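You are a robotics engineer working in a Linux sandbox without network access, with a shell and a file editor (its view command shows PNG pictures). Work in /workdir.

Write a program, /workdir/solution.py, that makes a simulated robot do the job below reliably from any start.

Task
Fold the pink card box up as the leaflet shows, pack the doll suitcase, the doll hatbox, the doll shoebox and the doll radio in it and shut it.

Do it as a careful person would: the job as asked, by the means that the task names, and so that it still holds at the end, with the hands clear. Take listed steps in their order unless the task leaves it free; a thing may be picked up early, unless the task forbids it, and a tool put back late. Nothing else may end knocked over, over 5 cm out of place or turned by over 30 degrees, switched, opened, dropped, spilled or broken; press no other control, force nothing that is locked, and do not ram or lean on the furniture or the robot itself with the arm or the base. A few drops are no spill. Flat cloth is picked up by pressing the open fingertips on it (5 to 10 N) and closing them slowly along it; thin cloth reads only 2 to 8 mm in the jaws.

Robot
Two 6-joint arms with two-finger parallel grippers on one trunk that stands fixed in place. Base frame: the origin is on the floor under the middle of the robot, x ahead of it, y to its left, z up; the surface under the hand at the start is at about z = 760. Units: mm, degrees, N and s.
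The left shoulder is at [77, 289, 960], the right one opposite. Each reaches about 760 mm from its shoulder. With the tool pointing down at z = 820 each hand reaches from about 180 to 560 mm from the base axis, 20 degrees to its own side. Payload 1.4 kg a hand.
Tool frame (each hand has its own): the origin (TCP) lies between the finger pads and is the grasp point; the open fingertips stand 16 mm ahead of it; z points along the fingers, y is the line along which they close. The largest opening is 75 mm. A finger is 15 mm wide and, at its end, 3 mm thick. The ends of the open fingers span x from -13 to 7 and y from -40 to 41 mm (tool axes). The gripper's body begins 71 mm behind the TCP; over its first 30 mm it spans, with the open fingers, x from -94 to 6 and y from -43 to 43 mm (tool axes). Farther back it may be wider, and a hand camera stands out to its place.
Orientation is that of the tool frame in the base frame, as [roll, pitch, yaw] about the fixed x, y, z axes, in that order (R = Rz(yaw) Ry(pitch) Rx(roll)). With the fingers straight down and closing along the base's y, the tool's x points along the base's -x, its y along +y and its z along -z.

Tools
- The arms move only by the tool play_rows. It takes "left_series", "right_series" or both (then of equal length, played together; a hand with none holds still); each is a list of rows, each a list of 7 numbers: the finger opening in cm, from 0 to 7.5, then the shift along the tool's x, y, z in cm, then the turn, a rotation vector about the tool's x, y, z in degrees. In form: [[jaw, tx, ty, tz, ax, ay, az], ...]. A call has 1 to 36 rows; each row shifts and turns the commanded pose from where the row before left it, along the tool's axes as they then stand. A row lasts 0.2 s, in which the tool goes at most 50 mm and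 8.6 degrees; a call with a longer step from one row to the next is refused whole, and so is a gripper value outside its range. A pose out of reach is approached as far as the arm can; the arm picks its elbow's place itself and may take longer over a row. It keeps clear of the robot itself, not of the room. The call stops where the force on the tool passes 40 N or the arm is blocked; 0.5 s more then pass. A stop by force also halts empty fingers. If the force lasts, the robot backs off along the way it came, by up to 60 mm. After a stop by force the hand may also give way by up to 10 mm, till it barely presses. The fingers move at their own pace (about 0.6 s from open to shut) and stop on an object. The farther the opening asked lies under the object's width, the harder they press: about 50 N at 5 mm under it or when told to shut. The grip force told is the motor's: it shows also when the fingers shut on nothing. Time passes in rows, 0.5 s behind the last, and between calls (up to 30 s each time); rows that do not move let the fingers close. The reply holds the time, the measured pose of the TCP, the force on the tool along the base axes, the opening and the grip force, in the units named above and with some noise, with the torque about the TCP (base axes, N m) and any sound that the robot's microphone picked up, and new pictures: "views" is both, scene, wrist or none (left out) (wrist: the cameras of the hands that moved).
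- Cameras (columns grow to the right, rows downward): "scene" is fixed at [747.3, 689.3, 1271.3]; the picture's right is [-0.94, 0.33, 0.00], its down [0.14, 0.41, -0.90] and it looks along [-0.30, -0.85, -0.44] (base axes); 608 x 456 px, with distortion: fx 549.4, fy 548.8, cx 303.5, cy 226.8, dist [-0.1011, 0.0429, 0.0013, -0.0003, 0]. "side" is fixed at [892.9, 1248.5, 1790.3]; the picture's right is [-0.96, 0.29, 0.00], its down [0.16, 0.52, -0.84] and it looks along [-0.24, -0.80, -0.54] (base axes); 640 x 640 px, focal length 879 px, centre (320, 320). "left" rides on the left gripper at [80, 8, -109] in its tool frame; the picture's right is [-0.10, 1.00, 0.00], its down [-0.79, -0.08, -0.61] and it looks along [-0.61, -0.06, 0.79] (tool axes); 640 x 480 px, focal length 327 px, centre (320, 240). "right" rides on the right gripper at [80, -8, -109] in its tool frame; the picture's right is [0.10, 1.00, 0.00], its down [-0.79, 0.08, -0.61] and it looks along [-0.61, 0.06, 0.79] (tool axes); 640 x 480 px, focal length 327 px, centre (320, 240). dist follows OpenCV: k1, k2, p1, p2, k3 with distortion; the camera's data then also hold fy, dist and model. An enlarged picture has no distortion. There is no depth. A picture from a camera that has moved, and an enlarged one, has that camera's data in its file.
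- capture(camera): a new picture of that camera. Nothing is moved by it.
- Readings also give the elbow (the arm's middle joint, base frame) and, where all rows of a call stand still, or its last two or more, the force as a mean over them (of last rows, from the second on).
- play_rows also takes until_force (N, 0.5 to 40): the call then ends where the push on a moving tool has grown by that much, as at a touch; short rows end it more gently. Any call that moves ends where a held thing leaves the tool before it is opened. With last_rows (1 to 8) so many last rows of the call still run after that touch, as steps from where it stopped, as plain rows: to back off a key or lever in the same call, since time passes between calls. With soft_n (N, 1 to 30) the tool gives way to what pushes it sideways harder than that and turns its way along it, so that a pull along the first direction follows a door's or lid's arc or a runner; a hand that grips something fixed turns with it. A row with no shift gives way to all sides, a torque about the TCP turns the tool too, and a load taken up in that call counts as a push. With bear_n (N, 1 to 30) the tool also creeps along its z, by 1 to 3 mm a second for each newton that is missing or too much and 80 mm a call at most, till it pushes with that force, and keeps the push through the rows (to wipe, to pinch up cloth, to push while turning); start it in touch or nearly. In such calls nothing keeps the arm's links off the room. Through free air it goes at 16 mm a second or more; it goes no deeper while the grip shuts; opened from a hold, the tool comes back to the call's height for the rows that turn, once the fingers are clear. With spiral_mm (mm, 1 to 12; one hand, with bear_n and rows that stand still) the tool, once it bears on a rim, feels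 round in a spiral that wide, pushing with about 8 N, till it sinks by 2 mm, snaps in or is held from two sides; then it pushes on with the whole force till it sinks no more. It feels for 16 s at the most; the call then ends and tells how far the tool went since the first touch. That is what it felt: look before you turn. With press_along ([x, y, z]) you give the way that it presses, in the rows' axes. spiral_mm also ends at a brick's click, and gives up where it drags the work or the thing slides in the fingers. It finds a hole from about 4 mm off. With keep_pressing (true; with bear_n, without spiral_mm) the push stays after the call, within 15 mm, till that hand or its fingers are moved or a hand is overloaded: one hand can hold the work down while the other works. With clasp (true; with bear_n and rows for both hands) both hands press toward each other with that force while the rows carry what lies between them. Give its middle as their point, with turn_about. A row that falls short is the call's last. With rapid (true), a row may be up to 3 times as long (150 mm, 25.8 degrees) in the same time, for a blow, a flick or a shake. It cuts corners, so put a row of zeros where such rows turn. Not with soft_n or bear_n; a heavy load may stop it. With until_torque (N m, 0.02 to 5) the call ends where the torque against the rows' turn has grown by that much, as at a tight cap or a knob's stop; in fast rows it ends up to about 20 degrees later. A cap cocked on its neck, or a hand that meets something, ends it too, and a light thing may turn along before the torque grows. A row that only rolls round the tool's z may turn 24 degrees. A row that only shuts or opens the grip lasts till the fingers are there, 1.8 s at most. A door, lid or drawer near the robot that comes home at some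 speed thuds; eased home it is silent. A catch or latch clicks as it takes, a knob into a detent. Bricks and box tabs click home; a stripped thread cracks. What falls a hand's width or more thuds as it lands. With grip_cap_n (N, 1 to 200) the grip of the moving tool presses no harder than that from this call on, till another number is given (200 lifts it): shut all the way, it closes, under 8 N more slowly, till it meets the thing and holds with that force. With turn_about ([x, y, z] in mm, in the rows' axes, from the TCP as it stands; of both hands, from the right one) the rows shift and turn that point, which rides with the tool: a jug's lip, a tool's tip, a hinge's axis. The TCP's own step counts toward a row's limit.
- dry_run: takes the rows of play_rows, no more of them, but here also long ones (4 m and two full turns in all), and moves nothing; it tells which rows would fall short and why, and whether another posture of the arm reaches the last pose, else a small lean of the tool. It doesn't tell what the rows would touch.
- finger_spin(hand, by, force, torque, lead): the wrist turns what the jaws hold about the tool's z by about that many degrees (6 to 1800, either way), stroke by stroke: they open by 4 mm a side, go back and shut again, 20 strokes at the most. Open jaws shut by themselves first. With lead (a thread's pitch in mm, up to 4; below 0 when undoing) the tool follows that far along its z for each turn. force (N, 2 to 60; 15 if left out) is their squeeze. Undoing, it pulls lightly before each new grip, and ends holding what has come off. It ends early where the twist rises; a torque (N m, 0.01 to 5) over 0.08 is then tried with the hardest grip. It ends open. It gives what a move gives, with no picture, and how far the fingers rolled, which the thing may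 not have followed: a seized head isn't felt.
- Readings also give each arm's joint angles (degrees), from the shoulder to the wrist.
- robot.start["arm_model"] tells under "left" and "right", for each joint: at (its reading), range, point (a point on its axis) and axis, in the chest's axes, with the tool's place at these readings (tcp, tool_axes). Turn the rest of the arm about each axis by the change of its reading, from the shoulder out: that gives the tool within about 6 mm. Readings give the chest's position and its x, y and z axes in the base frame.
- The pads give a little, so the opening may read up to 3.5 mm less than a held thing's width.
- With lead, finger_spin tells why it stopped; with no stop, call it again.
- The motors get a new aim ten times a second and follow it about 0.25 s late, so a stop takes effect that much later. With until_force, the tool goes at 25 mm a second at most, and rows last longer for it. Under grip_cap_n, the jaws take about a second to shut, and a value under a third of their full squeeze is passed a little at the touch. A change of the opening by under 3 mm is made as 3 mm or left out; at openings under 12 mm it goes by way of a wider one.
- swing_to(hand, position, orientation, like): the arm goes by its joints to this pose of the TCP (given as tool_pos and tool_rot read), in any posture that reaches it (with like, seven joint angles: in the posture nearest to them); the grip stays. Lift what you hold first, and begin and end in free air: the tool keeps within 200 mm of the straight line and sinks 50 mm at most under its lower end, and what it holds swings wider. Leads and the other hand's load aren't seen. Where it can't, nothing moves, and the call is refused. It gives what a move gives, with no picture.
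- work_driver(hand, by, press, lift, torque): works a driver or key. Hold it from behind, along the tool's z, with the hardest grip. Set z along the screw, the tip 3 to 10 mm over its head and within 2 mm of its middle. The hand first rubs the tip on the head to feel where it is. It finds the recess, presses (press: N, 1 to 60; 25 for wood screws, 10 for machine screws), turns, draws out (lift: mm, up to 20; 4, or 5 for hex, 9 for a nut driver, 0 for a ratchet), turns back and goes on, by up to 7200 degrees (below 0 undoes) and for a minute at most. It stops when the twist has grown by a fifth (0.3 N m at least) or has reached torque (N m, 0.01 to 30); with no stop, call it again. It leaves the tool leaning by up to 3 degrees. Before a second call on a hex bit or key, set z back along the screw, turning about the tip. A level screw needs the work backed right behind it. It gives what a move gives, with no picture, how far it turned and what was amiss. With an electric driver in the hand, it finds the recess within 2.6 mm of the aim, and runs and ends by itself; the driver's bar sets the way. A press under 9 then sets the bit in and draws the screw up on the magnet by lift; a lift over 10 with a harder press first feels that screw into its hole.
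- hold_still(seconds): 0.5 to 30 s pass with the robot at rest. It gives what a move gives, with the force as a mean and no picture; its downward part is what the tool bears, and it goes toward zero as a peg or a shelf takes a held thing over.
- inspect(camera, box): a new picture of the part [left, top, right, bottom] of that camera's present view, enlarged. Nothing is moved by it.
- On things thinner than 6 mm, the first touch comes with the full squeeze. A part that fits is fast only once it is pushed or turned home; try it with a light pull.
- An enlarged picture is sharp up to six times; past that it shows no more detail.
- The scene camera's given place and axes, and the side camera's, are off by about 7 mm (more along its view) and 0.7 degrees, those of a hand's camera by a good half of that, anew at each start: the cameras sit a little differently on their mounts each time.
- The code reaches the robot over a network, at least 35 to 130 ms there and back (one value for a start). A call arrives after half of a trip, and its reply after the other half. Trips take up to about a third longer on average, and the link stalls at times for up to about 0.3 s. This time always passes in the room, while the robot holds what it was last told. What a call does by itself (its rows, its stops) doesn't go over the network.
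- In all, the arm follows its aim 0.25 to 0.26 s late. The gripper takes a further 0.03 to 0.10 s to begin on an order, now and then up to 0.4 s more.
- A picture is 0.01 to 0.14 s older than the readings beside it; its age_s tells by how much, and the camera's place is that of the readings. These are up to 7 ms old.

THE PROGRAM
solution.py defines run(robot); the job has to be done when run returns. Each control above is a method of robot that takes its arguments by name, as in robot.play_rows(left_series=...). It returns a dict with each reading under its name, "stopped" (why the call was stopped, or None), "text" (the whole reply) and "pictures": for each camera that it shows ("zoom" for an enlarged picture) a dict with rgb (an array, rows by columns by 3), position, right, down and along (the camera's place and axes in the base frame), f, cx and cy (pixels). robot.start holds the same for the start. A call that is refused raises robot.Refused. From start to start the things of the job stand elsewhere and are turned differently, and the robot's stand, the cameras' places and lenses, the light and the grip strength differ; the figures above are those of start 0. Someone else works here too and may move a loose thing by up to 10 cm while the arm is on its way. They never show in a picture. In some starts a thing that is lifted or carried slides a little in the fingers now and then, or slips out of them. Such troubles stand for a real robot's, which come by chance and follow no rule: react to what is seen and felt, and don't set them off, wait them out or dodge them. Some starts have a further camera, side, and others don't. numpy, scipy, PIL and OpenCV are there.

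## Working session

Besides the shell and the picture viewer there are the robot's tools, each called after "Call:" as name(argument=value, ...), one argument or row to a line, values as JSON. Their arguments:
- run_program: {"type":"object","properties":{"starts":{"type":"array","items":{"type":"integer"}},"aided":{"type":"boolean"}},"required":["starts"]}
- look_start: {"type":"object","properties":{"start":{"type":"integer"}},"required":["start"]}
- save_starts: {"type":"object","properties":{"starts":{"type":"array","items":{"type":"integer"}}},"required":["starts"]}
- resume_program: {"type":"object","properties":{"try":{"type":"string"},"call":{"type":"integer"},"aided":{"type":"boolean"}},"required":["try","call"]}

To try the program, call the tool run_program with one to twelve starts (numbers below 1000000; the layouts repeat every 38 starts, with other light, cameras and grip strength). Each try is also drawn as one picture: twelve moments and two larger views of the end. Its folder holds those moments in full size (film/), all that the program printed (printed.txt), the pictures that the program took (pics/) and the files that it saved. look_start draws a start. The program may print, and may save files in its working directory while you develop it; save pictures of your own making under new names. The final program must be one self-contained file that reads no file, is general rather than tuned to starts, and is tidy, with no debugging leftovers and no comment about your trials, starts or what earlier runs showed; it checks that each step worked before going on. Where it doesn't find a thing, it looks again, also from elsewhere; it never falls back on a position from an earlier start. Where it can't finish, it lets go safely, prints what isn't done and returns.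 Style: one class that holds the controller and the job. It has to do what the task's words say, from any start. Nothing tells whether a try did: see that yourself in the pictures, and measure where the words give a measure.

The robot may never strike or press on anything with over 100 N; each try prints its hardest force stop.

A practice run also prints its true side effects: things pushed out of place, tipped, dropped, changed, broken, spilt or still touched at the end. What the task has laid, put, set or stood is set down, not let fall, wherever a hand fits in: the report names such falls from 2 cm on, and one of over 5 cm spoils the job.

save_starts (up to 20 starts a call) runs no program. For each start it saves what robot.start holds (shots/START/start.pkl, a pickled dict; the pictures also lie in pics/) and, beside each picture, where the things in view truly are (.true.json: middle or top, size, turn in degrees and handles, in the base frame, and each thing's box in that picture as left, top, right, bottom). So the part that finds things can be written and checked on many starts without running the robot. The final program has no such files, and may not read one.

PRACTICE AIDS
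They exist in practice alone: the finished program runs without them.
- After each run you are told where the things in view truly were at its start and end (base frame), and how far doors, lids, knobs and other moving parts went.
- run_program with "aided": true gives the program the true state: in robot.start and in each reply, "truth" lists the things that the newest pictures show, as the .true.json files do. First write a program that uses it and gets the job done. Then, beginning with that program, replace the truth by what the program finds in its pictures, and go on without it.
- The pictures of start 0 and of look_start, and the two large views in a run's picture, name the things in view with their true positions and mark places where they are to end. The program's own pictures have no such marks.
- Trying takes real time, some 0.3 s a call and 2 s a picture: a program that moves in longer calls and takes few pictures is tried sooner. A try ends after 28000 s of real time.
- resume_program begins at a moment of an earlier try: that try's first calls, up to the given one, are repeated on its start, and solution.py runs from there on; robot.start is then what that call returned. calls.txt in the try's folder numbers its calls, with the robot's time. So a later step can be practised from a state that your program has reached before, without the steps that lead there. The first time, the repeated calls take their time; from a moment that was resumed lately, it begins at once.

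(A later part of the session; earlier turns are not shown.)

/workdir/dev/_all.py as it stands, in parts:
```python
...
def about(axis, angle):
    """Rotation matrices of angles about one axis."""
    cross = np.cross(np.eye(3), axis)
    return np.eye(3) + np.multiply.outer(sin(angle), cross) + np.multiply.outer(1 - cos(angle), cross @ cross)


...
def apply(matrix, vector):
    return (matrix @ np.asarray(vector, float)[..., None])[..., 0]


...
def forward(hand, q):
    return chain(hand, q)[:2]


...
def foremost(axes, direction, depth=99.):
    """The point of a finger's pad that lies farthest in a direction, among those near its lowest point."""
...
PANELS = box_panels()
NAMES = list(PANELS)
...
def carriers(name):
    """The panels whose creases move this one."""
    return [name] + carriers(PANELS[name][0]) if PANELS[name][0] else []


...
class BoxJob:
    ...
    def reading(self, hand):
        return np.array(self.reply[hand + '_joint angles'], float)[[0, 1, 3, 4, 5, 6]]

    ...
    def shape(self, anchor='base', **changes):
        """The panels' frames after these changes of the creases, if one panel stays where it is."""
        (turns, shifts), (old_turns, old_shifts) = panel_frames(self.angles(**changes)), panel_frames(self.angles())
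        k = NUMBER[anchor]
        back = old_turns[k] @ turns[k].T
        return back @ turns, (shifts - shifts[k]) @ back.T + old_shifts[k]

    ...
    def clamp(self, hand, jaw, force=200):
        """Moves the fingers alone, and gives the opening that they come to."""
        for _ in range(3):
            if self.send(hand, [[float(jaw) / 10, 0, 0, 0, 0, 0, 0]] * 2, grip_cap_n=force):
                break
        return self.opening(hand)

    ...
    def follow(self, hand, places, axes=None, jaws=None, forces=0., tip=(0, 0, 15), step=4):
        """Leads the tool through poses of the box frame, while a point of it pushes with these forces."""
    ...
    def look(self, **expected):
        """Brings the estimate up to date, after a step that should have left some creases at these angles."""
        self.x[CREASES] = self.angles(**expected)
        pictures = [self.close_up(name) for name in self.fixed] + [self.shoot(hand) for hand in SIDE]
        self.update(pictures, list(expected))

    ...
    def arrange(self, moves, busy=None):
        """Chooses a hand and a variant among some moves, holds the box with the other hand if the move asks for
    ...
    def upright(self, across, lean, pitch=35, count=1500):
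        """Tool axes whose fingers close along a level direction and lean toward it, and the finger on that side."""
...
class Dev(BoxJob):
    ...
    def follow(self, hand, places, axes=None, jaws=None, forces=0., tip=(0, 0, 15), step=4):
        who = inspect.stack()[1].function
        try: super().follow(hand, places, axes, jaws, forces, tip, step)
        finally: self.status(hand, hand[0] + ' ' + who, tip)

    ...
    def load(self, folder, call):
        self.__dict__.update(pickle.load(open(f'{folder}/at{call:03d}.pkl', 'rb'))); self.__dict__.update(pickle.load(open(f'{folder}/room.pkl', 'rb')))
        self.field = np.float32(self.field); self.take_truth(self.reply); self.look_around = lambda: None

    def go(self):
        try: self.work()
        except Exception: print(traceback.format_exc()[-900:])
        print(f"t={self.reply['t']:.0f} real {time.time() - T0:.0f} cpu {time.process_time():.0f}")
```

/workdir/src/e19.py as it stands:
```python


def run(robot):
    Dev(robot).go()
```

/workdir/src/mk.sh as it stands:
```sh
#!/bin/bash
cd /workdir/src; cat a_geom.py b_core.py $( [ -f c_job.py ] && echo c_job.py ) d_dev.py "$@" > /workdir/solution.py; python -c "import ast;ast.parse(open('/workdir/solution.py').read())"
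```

Call:
resume_program(
  try="072_start0",
  call=66,
  aided=true,
)

```text
start 0: the program ran to its end; ended at 177 s after 37 calls; force stops 0; side effects: none; picture: runs/073_start0/film.png
truly, at the start (base frame, mm): pink card box middle [411.0, -192.0, 762.0], turned -137.0 degrees; doll suitcase middle [576.0, 14.0, 773.0], turned 33.0 degrees; pink card box inside top [412.0, -194.0, 763.0], turned -137.0 degrees; doll hatbox middle [655.0, 62.0, 773.0], turned 29.0 degrees; doll shoebox middle [535.0, 89.0, 773.0], turned 22.0 degrees; doll radio middle [615.0, 134.0, 772.0], turned 35.0 degrees; pink card box right side middle [323.0, -275.0, 762.0], turned to 0.0 degrees (shut 90.0, open 0.0); pink card box right front ear middle [256.0, -203.0, 762.0], turned to 0.0 degrees (shut 90.0, open 0.0); pink card box front wall middle [345.0, -122.0, 761.0], turned to -0.0 degrees (shut 90.0, open 0.0); pink card box wall top middle [327.0, -102.0, 761.0], turned to 0.0 degrees (shut 90.0, open 0.0); pink card box inner wall middle [308.0, -83.0, 761.0], turned to 0.0 degrees (shut 90.0, open 0.0); pink card box right back ear middle [388.0, -344.0, 762.0], turned to 0.0 degrees (shut 90.0, open 0.0); pink card box back wall middle [476.0, -262.0, 761.0], turned to -0.0 degrees (shut 90.0, open 0.0); pink card box left front ear middle [432.0, -39.0, 761.0], turned to -0.0 degrees (shut 90.0, open 0.0); pink card box left side middle [499.0, -110.0, 761.0], turned to 0.0 degrees (shut 90.0, open 0.0); pink card box right lid wing middle [459.0, -406.0, 761.0], turned to 0.0 degrees (shut 90.0, open 0.0)
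truly, at the end (base frame, mm): pink card box middle [411.0, -192.0, 762.0], turned -137.0 degrees; doll suitcase middle [576.0, 14.0, 773.0], turned 33.0 degrees; pink card box inside top [412.0, -193.0, 763.0], turned -137.0 degrees; doll hatbox middle [655.0, 62.0, 773.0], turned 29.0 degrees; doll shoebox middle [535.0, 89.0, 773.0], turned 22.0 degrees; doll radio middle [615.0, 134.0, 772.0], turned 35.0 degrees; red dress doll right leg middle [345.0, -545.0, 858.0], turned to 66.0 degrees (shut 0.0, open 90.0); red dress doll right arm middle [353.0, -574.0, 876.0], turned to 45.5 degrees (shut 0.0, open 170.0); red dress doll left leg middle [349.0, -544.0, 837.0], turned to 25.0 degrees (shut 0.0, open 90.0); red dress doll middle [355.0, -579.0, 858.0], turned -141.0 degrees; toy swing middle [353.0, -565.0, 865.0], turned -125.0 degrees; red dress doll head middle [359.0, -599.0, 870.0], turned to 0.3 degrees (shut 0.0, open 50.0); swing seat middle [351.0, -554.0, 829.0], turned to 5.1 degrees (shut 0.0, open 45.0); pink card box right side middle [323.0, -275.0, 762.0], turned to 0.0 degrees (shut 90.0, open 0.0); pink card box right back ear middle [388.0, -344.0, 762.0], turned to 0.0 degrees (shut 90.0, open 0.0); pink card box right front ear middle [256.0, -203.0, 762.0], turned to 0.0 degrees (shut 90.0, open 0.0)
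truly, parts that move: pink card box right side turns from 90 (shut) to 0 (open) degrees: 0 at the start, 0 to 0 on the way, 0 at the end; pink card box right front ear turns from 90 (shut) to 0 (open) degrees: 0 at the start, 0 to 0 on the way, 0 at the end; pink card box front wall turns from 90 (shut) to 0 (open) degrees: -0 at the start, -0 to -0 on the way, 0 at the end; pink card box wall top turns from 90 (shut) to 0 (open) degrees: 0 at the start, 0 to 0 on the way, -0 at the end; pink card box inner wall turns from 90 (shut) to 0 (open) degrees: 0 at the start, 0 to 0 on the way, -0 at the end; pink card box right back ear turns from 90 (shut) to 0 (open) degrees: 0 at the start, 0 to 0 on the way, 0 at the end; pink card box back wall turns from 90 (shut) to 0 (open) degrees: -0 at the start, -0 to -0 on the way, 0 at the end; pink card box left front ear turns from 90 (shut) to 0 (open) degrees: -0 at the start, -0 to -0 on the way, 0 at the end
 about the tool's z of: [110.0, -120.0] (array([42.1, 64.3, 45. , 45.7, 82.6, -4.1]), np.float64(19.059915267408087))
 78 l break_crease tip [-150.2  -40.    -1.5] err [-0.6 -3.1 -0.5] F [ 1.7 -4.5  5.3] w 59.9  t=145/148
     dry_run 4 every row is in reach 
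     play_rows 4 left joints allow a turn about the tool's z of: [120.0, -120.0] (array([42. , 67.1, 50.2, 41.2, 82.8, -3.6]), np.float64(25.885321840257802))
 80 l break_crease tip [-136.7  -37.9    0.1] err [13.6  2.1  1.6] F [-8.8 -2.8  2.3] w 61.0  t=146/152
     dry_run 7 every row is in reach 
     play_rows 7 left joints allow a turn about the tool's z of: [120.0, -120.0] (array([46.7, 66.1, 50.5, 43. , 70.5, -0.3]), np.float64(26.224698650416087))
 82 l break_crease tip [-135.4  -36.8    8.4] err [ 0.2  1.1 -1.6] F [-12.    2.9  -1.8] w 61.0 sideL=8 t=149/157
     dry_run 4 every row is in reach 
     play_rows 4 left joints allow a turn about the tool's z of: [120.0, -120.0] (array([47.5, 63.1, 48.9, 43. , 68.4,  0.7]), np.float64(24.05607743758452))
 84 l break_crease tip [-133.5  -36.6   13.2] err [-0.   1.3 -4.2] F [-13.7   2.1  -1.7] w 61.4 sideL=14 t=150/161
     dry_run 4 every row is in reach 
     play_rows 4 left joints allow a turn about the tool's z of: [120.0, -120.0] (array([48.1, 62.7, 48.2, 44.3, 68. ,  1.3]), np.float64(23.18873471612426))
 86 l break_crease tip [-131.2  -37.    20.8] err [-1.   0.9 -3.3] F [-12.    0.5   0.4] w 61.0 sideL=24 t=152/164
     dry_run 4 every row is in reach 
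     play_rows 4 left joints allow a turn about the tool's z of: [120.0, -120.0] (array([48.5, 62.7, 47.9, 45.7, 68.2,  1.7]), np.float64(22.697052962602868))
 88 l break_crease tip [-31.  -54.7  25.6] err [ 94.9 -16.7  -4.8] F [ 0.1 -6.9  0.1] w 59.9 sideL=10 t=153/168
     dry_run 25 every row is in reach 
     play_rows 25 left joints allow a turn about the tool's z of: [110.0, -120.0] (array([48.9, 63.1, 47.7, 47.3, 68.6,  2.2]), np.float64(22.49691210655584))
 90 l break_crease tip [-155.2  -35.7   53.5] err [-1.6  1.2  3.5] F [-0.7  3.7  0.9] w 59.9  t=159/179
end
 92 l withdraw tip [-125.5  -32.9   54.9] err [-0.  -2.9 -3.7] F [-0.1 -3.8 -0.8] w 59.9  t=160/180
 95 l withdraw tip [-126.6  -44.1  135. ] err [ 0.5 -1.6 -2.9] F [ 0.2 -0.8  1.7] w 75.1  t=164/189
 97 r withdraw tip [ 32.3 -25.1   8.8] err [-1.4 -2.   2.8] F [ 1.  -0.8  1.7] w 0.0  t=166/191
 99 r withdraw tip [ 40.3 -20.9  92. ] err [-0.5 -1.4  0.4] F [ 0.2 -0.7 -0.3] w 0.0  t=169/195
not done: sideL
t=177 real 204 cpu 2
```

```bash
cd /workdir; cut -c1-250 runs/073_start0/printed.txt | head -36
```

```text
ADVANCE call 66 ['sideL']
      STEP sideL
   chose left q [41.9 65.4 49.2 40.7 83.  -3.8] lean 23 at [-120.9  -36.7   19. ] hold (array([ 35.9, -18.9,  19.2]), 23) 1s
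   look 1 box off [-0.8 -0.6 -0.1] rearL=2 box [ 411. -192. -137.]
 76 r pin tip [ 37.3 -20.    2.6] err [ 3.7 -2.2  0.6] F [ 5.9 -1.  29.1] w 0.0  t=143/143
     dry_run 7 every row is in reach 
     play_rows 7 left joints allow a turn about the tool's z of: [110.0, -120.0] (array([42.1, 64.3, 45. , 45.7, 82.6, -4.1]), np.float64(19.059915267408087))
 78 l break_crease tip [-150.2  -40.    -1.5] err [-0.6 -3.1 -0.5] F [ 1.7 -4.5  5.3] w 59.9  t=145/148
     dry_run 4 every row is in reach 
     play_rows 4 left joints allow a turn about the tool's z of: [120.0, -120.0] (array([42. , 67.1, 50.2, 41.2, 82.8, -3.6]), np.float64(25.885321840257802))
 80 l break_crease tip [-136.7  -37.9    0.1] err [13.6  2.1  1.6] F [-8.8 -2.8  2.3] w 61.0  t=146/152
     dry_run 7 every row is in reach 
     play_rows 7 left joints allow a turn about the tool's z of: [120.0, -120.0] (array([46.7, 66.1, 50.5, 43. , 70.5, -0.3]), np.float64(26.224698650416087))
 82 l break_crease tip [-135.4  -36.8    8.4] err [ 0.2  1.1 -1.6] F [-12.    2.9  -1.8] w 61.0 sideL=8 t=149/157
     dry_run 4 every row is in reach 
     play_rows 4 left joints allow a turn about the tool's z of: [120.0, -120.0] (array([47.5, 63.1, 48.9, 43. , 68.4,  0.7]), np.float64(24.05607743758452))
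 84 l break_crease tip [-133.5  -36.6   13.2] err [-0.   1.3 -4.2] F [-13.7   2.1  -1.7] w 61.4 sideL=14 t=150/161
     dry_run 4 every row is in reach 
     play_rows 4 left joints allow a turn about the tool's z of: [120.0, -120.0] (array([48.1, 62.7, 48.2, 44.3, 68. ,  1.3]), np.float64(23.18873471612426))
 86 l break_crease tip [-131.2  -37.    20.8] err [-1.   0.9 -3.3] F [-12.    0.5   0.4] w 61.0 sideL=24 t=152/164
     dry_run 4 every row is in reach 
     play_rows 4 left joints allow a turn about the tool's z of: [120.0, -120.0] (array([48.5, 62.7, 47.9, 45.7, 68.2,  1.7]), np.float64(22.697052962602868))
 88 l break_crease tip [-31.  -54.7  25.6] err [ 94.9 -16.7  -4.8] F [ 0.1 -6.9  0.1] w 59.9 sideL=10 t=153/168
     dry_run 25 every row is in reach 
     play_rows 25 left joints allow a turn about the tool's z of: [110.0, -120.0] (array([48.9, 63.1, 47.7, 47.3, 68.6,  2.2]), np.float64(22.49691210655584))
 90 l break_crease tip [-155.2  -35.7   53.5] err [-1.6  1.2  3.5] F [-0.7  3.7  0.9] w 59.9  t=159/179
end
 92 l withdraw tip [-125.5  -32.9   54.9] err [-0.  -2.9 -3.7] F [-0.1 -3.8 -0.8] w 59.9  t=160/180
 95 l withdraw tip [-126.6  -44.1  135. ] err [ 0.5 -1.6 -2.9] F [ 0.2 -0.8  1.7] w 75.1  t=164/189
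 97 r withdraw tip [ 32.3 -25.1   8.8] err [-1.4 -2.   2.8] F [ 1.  -0.8  1.7] w 0.0  t=166/191
 99 r withdraw tip [ 40.3 -20.9  92. ] err [-0.5 -1.4  0.4] F [ 0.2 -0.7 -0.3] w 0.0  t=169/195
not done: sideL
t=177 real 204 cpu 2
```

```bash
cd /workdir/src; cat > e25.py <<'EOF'


class Exp(Dev):
    quiet = False

    def pry_move(self, name, length, along, top):
        _, point, axis, *_ = PANELS[name]
        out, angles = np.cross(Z, axis), np.r_[0, np.linspace(0, top, 5)]
        axes, side, merit = self.upright(out, (3, 4))
        jaws = length + np.where(angles == 0, 13, 5)
        tips = foremost(axes, -Z)[:, None] - np.multiply.outer(np.outer(side, jaws / 2), Y)
        shift, axes = self.random.uniform(*along, len(axes)), about(axis, angles) @ axes[:, None]
        places = (point + 1.5 * Z - 5 * out + np.outer(shift, abs(axis)))[:, None] - apply(axes, tips)
        places[:, 0] += 30 * Z
        return SimpleNamespace(places=places, axes=axes, jaws=jaws, tips=tips, shapes=[self.shape(**{name: a}) for a in angles],
                               merit=merit - .03 * abs(shift - np.mean(along)), touch=('table', PANELS[name][0]), name=name, side=side,
                               skip=[other for other in NAMES if name in carriers(other)], loads={1: -20 * Z, -1: -20 * Z})

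    def pry(self, moves, tries):
        hand, move = self.arrange(moves)
        place, axes = forward(hand, self.goal[hand]); t = self.reply['t']; q = self.reading(hand)
        r = self.robot.swing_to(hand=hand, position=place.tolist(), orientation=Rotation.from_matrix(axes).as_euler('xyz', degrees=True).tolist())
        self.reply = r; self.aim[hand] = place, axes
        print('swing', r['t'] - t, q - self.goal[hand], self.reading(hand) - self.goal[hand], [l for l in r['text'].split('\n') if not l.startswith(('t:', 'left_', 'right_', 'chest'))])
        tip = move.tips[1] + 12 * move.side * Y
        self.follow(hand, move.places[1] + [8 * Z, 0 * Z], move.axes[1], tip=tip, step=6)
        self.follow(hand, [move.places[1]] * 2, forces=[-3 * Z, -self.P0 * Z], tip=tip)
        print('width', self.clamp(hand, 0, self.S0))
        for k in range(2, 6):
            self.follow(hand, move.places[k], move.axes[k], forces=-self.P0 * Z, tip=move.tips[k], step=3)
        self.clamp(hand, move.jaws[1] + 4)
        self.follow(hand, move.places[-1] + [0 * Z, 30 * Z], tip=move.tips[k], step=6)
        self.look(**{move.name: 9})

    def steps(self):
        def s(name, length, along):
            step = SimpleNamespace(name=name, done=lambda: step.tries > 0, after={name: 9}, moves=lambda job: [job.pry_move(name, length, along, 46)], action=self.pry, tries=0)
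            return step
        return [[s('sideL', 48.1, (-40, 40)), s('sideR', 48.1, (-40, 40)), s('wingL', 40, (182, 220)), s('wingR', 40, (182, 220)), s('flap', 40.3, (-40, 40))]]


def run(robot):
    c = Exp(robot); c.P0, c.S0 = 20, 12; c.load('/workdir/runs/072_start0', 66); c.go()
EOF
./mk.sh e25.py
```

```text
(no output)
```

Call:
resume_program(
  try="072_start0",
  call=66,
  aided=true,
)

```text
start 0: the program ran to its end; ended at 262 s after 155 calls; force stops 0; side effects: none; picture: runs/074_start0/film.png
truly, at the start (base frame, mm): pink card box middle [411.0, -192.0, 762.0], turned -137.0 degrees; doll suitcase middle [576.0, 14.0, 773.0], turned 33.0 degrees; pink card box inside top [412.0, -194.0, 763.0], turned -137.0 degrees; doll hatbox middle [655.0, 62.0, 773.0], turned 29.0 degrees; doll shoebox middle [535.0, 89.0, 773.0], turned 22.0 degrees; doll radio middle [615.0, 134.0, 772.0], turned 35.0 degrees; pink card box right side middle [323.0, -275.0, 762.0], turned to 0.0 degrees (shut 90.0, open 0.0); pink card box right front ear middle [256.0, -203.0, 762.0], turned to 0.0 degrees (shut 90.0, open 0.0); pink card box front wall middle [345.0, -122.0, 761.0], turned to -0.0 degrees (shut 90.0, open 0.0); pink card box wall top middle [327.0, -102.0, 761.0], turned to 0.0 degrees (shut 90.0, open 0.0); pink card box inner wall middle [308.0, -83.0, 761.0], turned to 0.0 degrees (shut 90.0, open 0.0); pink card box right back ear middle [388.0, -344.0, 762.0], turned to 0.0 degrees (shut 90.0, open 0.0); pink card box back wall middle [476.0, -262.0, 761.0], turned to -0.0 degrees (shut 90.0, open 0.0); pink card box left front ear middle [432.0, -39.0, 761.0], turned to -0.0 degrees (shut 90.0, open 0.0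); pink card box left side middle [499.0, -110.0, 761.0], turned to 0.0 degrees (shut 90.0, open 0.0); pink card box right lid wing middle [459.0, -406.0, 761.0], turned to 0.0 degrees (shut 90.0, open 0.0)
truly, at the end (base frame, mm): pink card box middle [412.0, -197.0, 762.0], turned -137.0 degrees; doll suitcase middle [576.0, 14.0, 773.0], turned 33.0 degrees; pink card box inside top [413.0, -198.0, 763.0], turned -137.0 degrees; doll hatbox middle [655.0, 62.0, 773.0], turned 29.0 degrees; doll shoebox middle [535.0, 89.0, 773.0], turned 22.0 degrees; doll radio middle [615.0, 134.0, 772.0], turned 35.0 degrees; red dress doll right leg middle [345.0, -545.0, 858.0], turned to 66.0 degrees (shut 0.0, open 90.0); red dress doll right arm middle [353.0, -574.0, 876.0], turned to 45.5 degrees (shut 0.0, open 170.0); red dress doll left leg middle [349.0, -544.0, 837.0], turned to 25.0 degrees (shut 0.0, open 90.0); red dress doll middle [355.0, -579.0, 858.0], turned -141.0 degrees; toy swing middle [353.0, -565.0, 865.0], turned -125.0 degrees; red dress doll head middle [359.0, -599.0, 870.0], turned to 0.3 degrees (shut 0.0, open 50.0); swing seat middle [351.0, -554.0, 829.0], turned to 5.1 degrees (shut 0.0, open 45.0); pink card box right side middle [323.0, -279.0, 762.0], turned to 0.4 degrees (shut 90.0, open 0.0); red dress doll left arm middle [339.0, -585.0, 849.0], turned to 44.2 degrees (shut 0.0, open 170.0); pink card box right back ear middle [388.0, -349.0, 762.0], turned to 0.1 degrees (shut 90.0, open 0.0)
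truly, parts that move: pink card box right side turns from 90 (shut) to 0 (open) degrees: 0 at the start, 0 to 0.4 on the way, 0.4 at the end; pink card box right front ear turns from 90 (shut) to 0 (open) degrees: 0 at the start, 0 to 0.1 on the way, 0.1 at the end; pink card box front wall turns from 90 (shut) to 0 (open) degrees: -0 at the start, -0 to 0.1 on the way, 0 at the end; pink card box wall top turns from 90 (shut) to 0 (open) degrees: 0 at the start, 0 to 0 on the way, -0 at the end; pink card box inner wall turns from 90 (shut) to 0 (open) degrees: 0 at the start, 0 to 0 on the way, -0 at the end; pink card box right back ear turns from 90 (shut) to 0 (open) degrees: 0 at the start, 0 to 0.1 on the way, 0.1 at the end; pink card box back wall turns from 90 (shut) to 0 (open) degrees: -0 at the start, -0 to -0 on the way, -0 at the end; pink card box left front ear turns from 90 (shut) to 0 (open) degrees: -0 at the start, -0 to -0 on the way, 0 at the end
2] F [ 2.4 -1.8 20.3] w 14.8 wingR=0 t=234/199
167 r pry tip [ 76.7 196.5  -5.1] err [-10.3  -2.3  -8.1] F [-0.2 -0.5 17.3] w 0.0  t=235/203
169 r pry tip [ 78.2 196.8  -8.8] err [ -8.8  -2.1 -11.8] F [ 0.6 -0.5 18.4] w 0.0  t=237/207
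172 r pry tip [ 89.4 199.1  30.7] err [ 2.4  0.2 -2.3] F [-0.5  0.3 -1. ] w 57.4 box [ 412. -197. -137.] t=242/216
   look 8 box off [-0.1 -0.4 -0.6] 
ADVANCE call 176 ['flap']
      STEP flap
      STEP flap
      STEP flap
TROUBLE the box has no place where the arms reach it
the box has no place where the arms reach it
178 r withdraw tip [101.6 203.1  48.2] err [ 0.4 -0.3 -0.3] F [ 0.1 -0.8 -0.7] w 57.4  t=244/221
181 r withdraw tip [ 73.5 201.5 111. ] err [-13.    9.7 -13.6] F [ 4.2 -1.2 -1.4] w 75.1  t=248/226
   look 9 box off [ 0.1 -0.6 -0.6] 
ADVANCE call 185 ['flap']
      STEP flap
      STEP flap
      STEP flap
TROUBLE the box has no place where the arms reach it
the box has no place where the arms reach it
   look 10 box off [ 0.1 -0.6 -0.6] 
ADVANCE call 189 ['flap']
      STEP flap
      STEP flap
      STEP flap
TROUBLE the box has no place where the arms reach it
the box has no place where the arms reach it
   look 11 box off [ 0.2 -0.5 -0.6] 
ADVANCE call 193 ['flap']
      STEP flap
      STEP flap
      STEP flap
TROUBLE the box has no place where the arms reach it
the box has no place where the arms reach it
   look 12 box off [ 0.2 -0.5 -0.6] 
ADVANCE call 197 ['flap']
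      STEP flap
      STEP flap
      STEP flap
TROUBLE the box has no place where the arms reach it
the box has no place where the arms reach it
   look 13 box off [ 0.3 -0.6 -0.6] 
ADVANCE call 201 ['flap']
      STEP flap
      STEP flap
      STEP flap
TROUBLE the box has no place where the arms reach it
the box has no place where the arms reach it
   look 14 box off [ 0.3 -0.5 -0.6] 
ADVANCE call 205 ['flap']
      STEP flap
      STEP flap
      STEP flap
TROUBLE the box has no place where the arms reach it
the box has no place where the arms reach it
   look 15 box off [ 0.4 -0.6 -0.6] 
ADVANCE call 209 ['flap']
      STEP flap
      STEP flap
      STEP flap
TROUBLE the box has no place where the arms reach it
the box has no place where the arms reach it
   look 16 box off [ 0.4 -0.5 -0.6] 
ADVANCE call 213 ['flap']
      STEP flap
      STEP flap
      STEP flap
TROUBLE the box has no place where the arms reach it
the box has no place where the arms reach it
   look 17 box off [ 0.4 -0.5 -0.6] 
not done: flap
t=262 real 263 cpu 10
```

```bash
cd /workdir; grep -h "swing\|width" runs/074_start0/printed.txt | cut -c1-250; python dev/lg.py 074 0 | grep -v "unpin" | cut -c1-120
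```

```text
swing 1.5 [ 0.2 -0.2 -0.3 -0.2  0.1  0.1] [ 0.1 -0.2 -0.2  0.1  0.   0.1] []
width 56.2
swing 1.3999999999999773 [ 0.  -0.   0.   0.3  0.1  0.1] [ 0.2  0.1 -0.1  0.4  0.   0.2] []
width 40.7
swing 1.4000000000000057 [-0.1 -0.2 -0.1 -0.1 -0.1 -0.3] [-0.2 -0.2  0.1  0.1 -0.1 -0.3] []
width 46.2
swing 1.5 [ 0.   0.1  0.1  0.3  0.1 -0.3] [ 0.2  0.1  0.1  0.3  0.1 -0.2] []
width 38.1
 STEP sideL
 chose right q [21 64 53 64 100 68] lean 9 at [-123 7 18] hold None 0s
 look 1 box off [0 0 0] rearL=2 box [411 -192 -137]
 75 r pry tip [-104 3 8] err [0 0 5] F [-1 0 5] w 61
 77 r pry tip [-103 3 6] err [0 0 4] F [6 -1 20] w 61
 80 r pry tip [-94 4 6] err [-2 1 3] F [-1 0 21] w 56 sideL=14
 82 r pry tip [-96 4 4] err [-5 1 0] F [-1 0 16] w 46 sideL=26
 84 r pry tip [-96 3 0] err [-4 0 -2] F [-3 -1 17] w 44 sideL=36
 86 r pry tip [-96 3 -2] err [-4 0 -4] F [-5 0 15] w 44 sideL=47
 89 r pry tip [-92 1 32] err [-1 -2 -1] F [0 0 -1] w 66 sideL=18 box [408 -195 -137]
 look 2 box off [0 0 0]
 STEP sideR
 chose right q [1 15 140 15 99 48] lean 14 at [123 7 18] hold None 0s
 look 3 box off [0 -1 0]
102 r pry tip [105 3 6] err [2 -2 4] F [1 -1 8] w 61
104 r pry tip [107 2 4] err [4 -2 2] F [-3 -1 24] w 61
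107 r pry tip [90 2 3] err [-2 -2 0] F [0 0 20] w 19 box [405 -198 -136]
109 r pry tip [82 3 -2] err [-9 -1 -5] F [-1 -1 15] w 0
111 r pry tip [82 4 -6] err [-9 -1 -8] F [0 -2 16] w 0
113 r pry tip [84 4 -9] err [-8 -1 -12] F [3 -1 17] w 0
116 r pry tip [92 5 33] err [1 1 0] F [0 0 -1] w 65 box [410 -195 -137]
 look 4 box off [-1 0 0]
 STEP wingL
 chose right q [11 70 44 51 122 52] lean 35 at [-114 179 18] hold None 0s
 look 5 box off [0 0 0]
131 r pry tip [-99 183 8] err [0 0 6] F [1 -1 4] w 53
133 r pry tip [-97 181 5] err [2 -2 3] F [5 -2 21] w 53
136 r pry tip [-87 180 4] err [0 -2 1] F [0 -1 20] w 46 wingL=12
138 r pry tip [-75 178 -1] err [12 -5 -4] F [2 -1 21] w 18 wingL=0
140 r pry tip [-69 176 -9] err [18 -7 -12] F [3 -1 21] w 0 box [412 -194 -136]
142 r pry tip [-71 175 -15] err [16 -7 -18] F [4 -2 20] w 0
145 r pry tip [-88 182 32] err [0 -1 -1] F [-1 0 -1] w 57 box [409 -195 -136]
 look 6 box off [0 -1 -1]
 STEP wingR
 chose right q [-15 35 110 13 102 31] lean 26 at [114 198 18] hold None 0s
 look 7 box off [0 -1 0]
158 r pry tip [100 198 5] err [1 -1 3] F [0 -1 5] w 53
160 r pry tip [102 194 2] err [3 -5 0] F [-1 -2 21] w 52
163 r pry tip [91 194 4] err [4 -4 1] F [2 -1 22] w 38 wingR=11 box [409 -198 -137]
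165 r pry tip [82 195 0] err [-6 -4 -3] F [2 -2 20] w 15 wingR=0
167 r pry tip [77 196 -5] err [-10 -2 -8] F [0 0 17] w 0
169 r pry tip [78 197 -9] err [-9 -2 -12] F [1 0 18] w 0
172 r pry tip [89 199 31] err [2 0 -2] F [0 0 -1] w 57 box [412 -197 -137]
 look 8 box off [0 0 -1]
 STEP flap
 STEP flap
 STEP flap
TROUBLE the box has no place where the arms reach it
178 r withdraw tip [102 203 48] err [0 0 0] F [0 -1 -1] w 57
181 r withdraw tip [74 202 111] err [-13 10 -14] F [4 -1 -1] w 75
 look 9 box off [0 -1 -1]
 STEP flap
 STEP flap
 STEP flap
TROUBLE the box has no place where the arms reach it
 look 10 box off [0 -1 -1]
 STEP flap
 STEP flap
 STEP flap
TROUBLE the box has no place where the arms reach it
 look 11 box off [0 0 -1]
 STEP flap
 STEP flap
 STEP flap
TROUBLE the box has no place where the arms reach it
 look 12 box off [0 0 -1]
 STEP flap
 STEP flap
 STEP flap
TROUBLE the box has no place where the arms reach it
 look 13 box off [0 -1 -1]
 STEP flap
 STEP flap
 STEP flap
TROUBLE the box has no place where the arms reach it
 look 14 box off [0 0 -1]
 STEP flap
 STEP flap
 STEP flap
TROUBLE the box has no place where the arms reach it
 look 15 box off [0 -1 -1]
 STEP flap
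 STEP flap
 STEP flap
TROUBLE the box has no place where the arms reach it
 look 16 box off [0 0 -1]
 STEP flap
 STEP flap
 STEP flap
TROUBLE the box has no place where the arms reach it
 look 17 box off [0 0 -1]
```

```bash
cd /workdir/src; wc -l a_geom.py b_core.py c_job.py d_dev.py e19.py e25.py; grep -n "^    def \|^def \|^class " a_geom.py b_core.py c_job.py d_dev.py
```

```text
   508 a_geom.py
   696 b_core.py
   924 c_job.py
   131 d_dev.py
     4 e19.py
    43 e25.py
  2306 total
a_geom.py:22:def turn(vector):
a_geom.py:28:def about(axis, angle):
a_geom.py:34:def turn_of(matrix):
a_geom.py:38:def apply(matrix, vector):
a_geom.py:42:def unit(vector):
a_geom.py:46:def sin(angle):
a_geom.py:50:def cos(angle):
a_geom.py:54:def atan2(y, x):
a_geom.py:58:def acos(value):
a_geom.py:62:def varied(move, **changes):
a_geom.py:66:def variant(move, number):
a_geom.py:87:def arm_foot(hand):
a_geom.py:91:def chain(hand, q):
a_geom.py:107:def forward(hand, q):
a_geom.py:111:def inverse(hand, place, axes):
a_geom.py:130:def jacobian(hand, q, point):
a_geom.py:136:def shift_by(hand, q, change):
a_geom.py:141:def joint_room(q):
a_geom.py:145:def finger_points(side, opening):
a_geom.py:152:def finger_tip(side, opening):
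a_geom.py:157:def hand_balls(opening):
a_geom.py:173:def link_balls(points, directions, side):
a_geom.py:182:def foremost(axes, direction, depth=99.):
a_geom.py:200:def box_panels():
a_geom.py:202:    def mirror(outline):
a_geom.py:205:    def both(half):
a_geom.py:240:def carriers(name):
a_geom.py:248:def panel_frames(angles):
a_geom.py:258:def edge_samples(step=4):
a_geom.py:278:def outside(name, flat):
a_geom.py:286:def card_samples(step=18):
a_geom.py:299:def card_points(frames):
a_geom.py:304:def tilted(frames, angle):
a_geom.py:310:def panel_gap(frames, name, points):
a_geom.py:318:def card_between(frames, eye, points, own, upto=.995):
a_geom.py:336:def item_outline(name):
a_geom.py:344:def item_points(name, pose):
a_geom.py:358:def cells(points):
a_geom.py:363:def inside(mask):
a_geom.py:368:def distance_field(heights):
a_geom.py:379:def in_room(poses, points):
a_geom.py:387:def project(picture, points):
a_geom.py:398:def told_camera(picture):
a_geom.py:403:def white_of(image):
a_geom.py:410:def card_colour(image):
a_geom.py:416:def tinted(image, hue, card):
a_geom.py:422:def disc(radius):
a_geom.py:426:def grown(mask, *radii):
a_geom.py:434:def lookup(view, image, points):
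a_geom.py:441:def silhouette(view, points, parts, shrink=1):
a_geom.py:451:def weighed(view, votes, place, shrink):
a_geom.py:459:def cover(views, points, parts):
a_geom.py:463:def matches(views, masks):
a_geom.py:470:def climb(score, start, steps, halvings):
a_geom.py:483:def sample(image, pixels):
a_geom.py:488:def fingertip(grey, guess, reach=30):
b_core.py:13:class GivenUp(Exception):
b_core.py:17:class Trouble(Exception):
b_core.py:21:class OutOfReach(Trouble):
b_core.py:25:class Stopped(Trouble):
b_core.py:29:class Moved(Trouble):
b_core.py:33:class BoxJob:
b_core.py:34:    def __init__(self, robot):
b_core.py:52:    def reading(self, hand):
b_core.py:55:    def opening(self, hand):
b_core.py:58:    def angle(self, name):
b_core.py:61:    def angles(self, **changes):
b_core.py:67:    def shape(self, anchor='base', **changes):
b_core.py:74:    def supposing(self, pose=None, **creases):
b_core.py:82:    def box_frame(self, x=None):
b_core.py:86:    def arm_frame(self, hand, x=None):
b_core.py:94:    def tool(self, hand, q=None, x=None):
b_core.py:101:    def point(self, hand, tip):
b_core.py:106:    def joints(self, hand, place, tool):
b_core.py:113:    def mount(self, hand, x):
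b_core.py:117:    def camera(self, picture, x):
b_core.py:127:    def arm_balls(self, hand, q, opening):
b_core.py:137:    def shoot(self, name, box=None):
b_core.py:142:    def develop(self, name, picture):
b_core.py:150:    def arm_mask(self, picture, x):
b_core.py:170:    def view(self, picture):
b_core.py:177:    def card_cover(self, views, pose, angles):
b_core.py:180:    def find_box(self, pictures):
b_core.py:195:    def settle(self, poses, pictures):
b_core.py:206:    def find_items(self, names, pictures):
b_core.py:217:    def screened(self, view, place):
b_core.py:224:    def fit_item(self, name, views, pose, reach=45):
b_core.py:252:    def map_room(self, pictures):
b_core.py:284:    def edge_marks(self, picture, x, reach, mask):
b_core.py:328:    def edge_misses(self, picture, x, marks):
b_core.py:353:    def fit(self, picture, x, reaches, mask):
b_core.py:369:    def study(self, picture, tries=1):
b_core.py:381:    def study_fingers(self, hand, pictures):
b_core.py:394:    def measure(self, miss, free, spread):
b_core.py:407:    def forget(self, which, spread):
b_core.py:411:    def doubt(self, which, spread):
b_core.py:416:    def card_gaps(self, centres, radii, frames, skip):
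b_core.py:430:    def item_gap(self, name, points):
b_core.py:437:    def room_gaps(self, points):
b_core.py:442:    def gaps(self, hand, q, opening, frames=None, skip=(), other=None):
b_core.py:461:    def apart(self, hand, q, opening, other_q, other_opening):
b_core.py:469:    def beam_gap(self, hand, q):
b_core.py:475:    def clearance(self, hand, q, opening, **options):
b_core.py:478:    def way_between(self, hand, start, end, opening, margin, other, tries):
b_core.py:509:    def rows(self, hand, goals, jaws, extra=None):
b_core.py:523:    def play(self, hand, goals, jaw=None, extra=None):
b_core.py:538:    def send(self, hand, rows, **options):
b_core.py:550:    def stay(self, hand):
b_core.py:555:    def clamp(self, hand, jaw, force=200):
b_core.py:562:    def travel(self, hand, way, jaw):
b_core.py:575:    def push(self, hand, q, force, tip=(0, 0, 15)):
b_core.py:581:    def follow(self, hand, places, axes=None, jaws=None, forces=0., tip=(0, 0, 15), step=4):
b_core.py:600:    def leans(self, most=60, count=6000):
b_core.py:608:    def lookouts(self, hand, low, high, steep, count=60000):
b_core.py:619:    def in_sight(axes, eyes, points):
b_core.py:624:    def survey(self, count):
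b_core.py:643:    def calibrate(self, hand, count=4):
b_core.py:655:    def look_around(self):
b_core.py:679:    def card_shown(self, picture):
b_core.py:683:    def close_up(self, name):
b_core.py:692:    def look(self, **expected):
c_job.py:4:    def options(self, hand, move, count):
c_job.py:35:    def pins(self, region):
c_job.py:45:    def holds(self, move):
c_job.py:54:    def card_clear(self, poses, move):
c_job.py:60:    def choose(self, moves, busy=None):
c_job.py:96:    def arrange(self, moves, busy=None):
c_job.py:116:    def confirm(self):
c_job.py:122:    def bring(self, ends, margin=10):
c_job.py:141:    def pin(self, hold, press):
c_job.py:150:    def unpin(self):
c_job.py:160:    def upright(self, across, lean, pitch=35, count=1500):
c_job.py:169:    def edge_stroke(self, name, length, along, top, region, press=0, back=30):
c_job.py:190:    def break_crease(self, hand, move, force):
c_job.py:205:    def squash(self, hand, move):
c_job.py:217:    def fold_flat(self, moves, tries):
c_job.py:244:    def lead(self, hand, places, forces, tip, jaws=None, offset=0, along_force=False):
c_job.py:259:    def grip(self, name, spots, inward, slant, shapes, count=2500, opening=36, pivot=0, **more):
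c_job.py:276:    def take(self, hand, move, force=200):
c_job.py:280:    def let_go(self, hand, opening=36, way=45):
c_job.py:285:    def tipping_moves(self, top):
c_job.py:291:    def break_front(self, moves, _):
c_job.py:301:    def touching(self, name, spots, shapes, axes, side=0):
c_job.py:315:    def ear_move(self, name):
c_job.py:339:    def fold_ear(self, moves, _):
c_job.py:348:    def steer(self, hand, move, keys):
c_job.py:359:    def roll_move(self):
c_job.py:389:    def roll_front(self, moves, _):
c_job.py:398:    def seat_tabs(self, hand, seat):
c_job.py:421:    def tab_move(self):
c_job.py:429:    def press_tabs(self, moves, _):
c_job.py:433:    def prods(self, direction, least, best, count=4000):
c_job.py:443:    def back_moves(self, top=88):
c_job.py:449:    def break_back(self, moves, _):
c_job.py:458:    def on_panel(self, name, y, gap=0., **creases):
c_job.py:463:    def lid_move(self):
c_job.py:480:    def tuck_move(self):
c_job.py:495:    def shut_lid(self, moves, _):
c_job.py:533:    def item_frame(self, name):
c_job.py:538:    def put(self, name, foot, yaw):
c_job.py:542:    def packed(self, name):
c_job.py:547:    def picks(self, name, steepest, count=4000):
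c_job.py:565:    def lays(self, name, steepest, feet, yaws, merit, count=1500, **more):
c_job.py:579:    def fetch_moves(self, name, count=3000):
c_job.py:590:    def pack_moves(self, name, count=6000):
c_job.py:602:    def spot(self, name, hand):
c_job.py:609:    def seek(self, name):
c_job.py:617:    def carry(self, moves, _):
c_job.py:674:    def wall_grips(self, shapes):
c_job.py:681:    def within_reach(self, poses, moves, count=90):
c_job.py:705:    def chances(self, poses, moves):
c_job.py:718:    def tilt(self):
c_job.py:722:    def ways(self):
c_job.py:747:    def make_room(self, groups):
c_job.py:775:    def steps_in_reach(self, groups):
c_job.py:786:    def can(self, step):
c_job.py:793:    def way_back(cost, node):
c_job.py:801:    def shift_box(self, pose):
c_job.py:808:    def slide(self, poses):
c_job.py:838:    def steps(self):
c_job.py:872:    def advance(self, groups):
c_job.py:886:    def withdraw(self):
c_job.py:898:    def work(self):
d_dev.py:11:def slim(p):
d_dev.py:15:class Spy:
d_dev.py:16:    def __init__(self, robot, job):
d_dev.py:19:    def __getattr__(self, name):
d_dev.py:31:class Dev(BoxJob):
d_dev.py:34:    def __init__(self, robot):
d_dev.py:39:    def say(self, *a, loud=False):
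d_dev.py:43:    def trace(self, *a):
d_dev.py:46:    def take_truth(self, reply):
d_dev.py:50:    def ta(self):
d_dev.py:59:    def tb(self):
d_dev.py:62:    def true_angles(self):
d_dev.py:65:    def status(self, hand, tag='', tip=(0, 0, 15)):
d_dev.py:70:    def follow(self, hand, places, axes=None, jaws=None, forces=0., tip=(0, 0, 15), step=4):
d_dev.py:75:    def choose(self, moves, busy=None):
d_dev.py:81:    def update(self, pictures, names):
d_dev.py:96:    def fit_item(self, name, views, pose, reach=45):
d_dev.py:103:    def settle(self, poses, pictures):
d_dev.py:108:    def slide(self, poses):
d_dev.py:111:    def advance(self, groups):
d_dev.py:117:    def save(self, name):
d_dev.py:124:    def load(self, folder, call):
d_dev.py:128:    def go(self):
```

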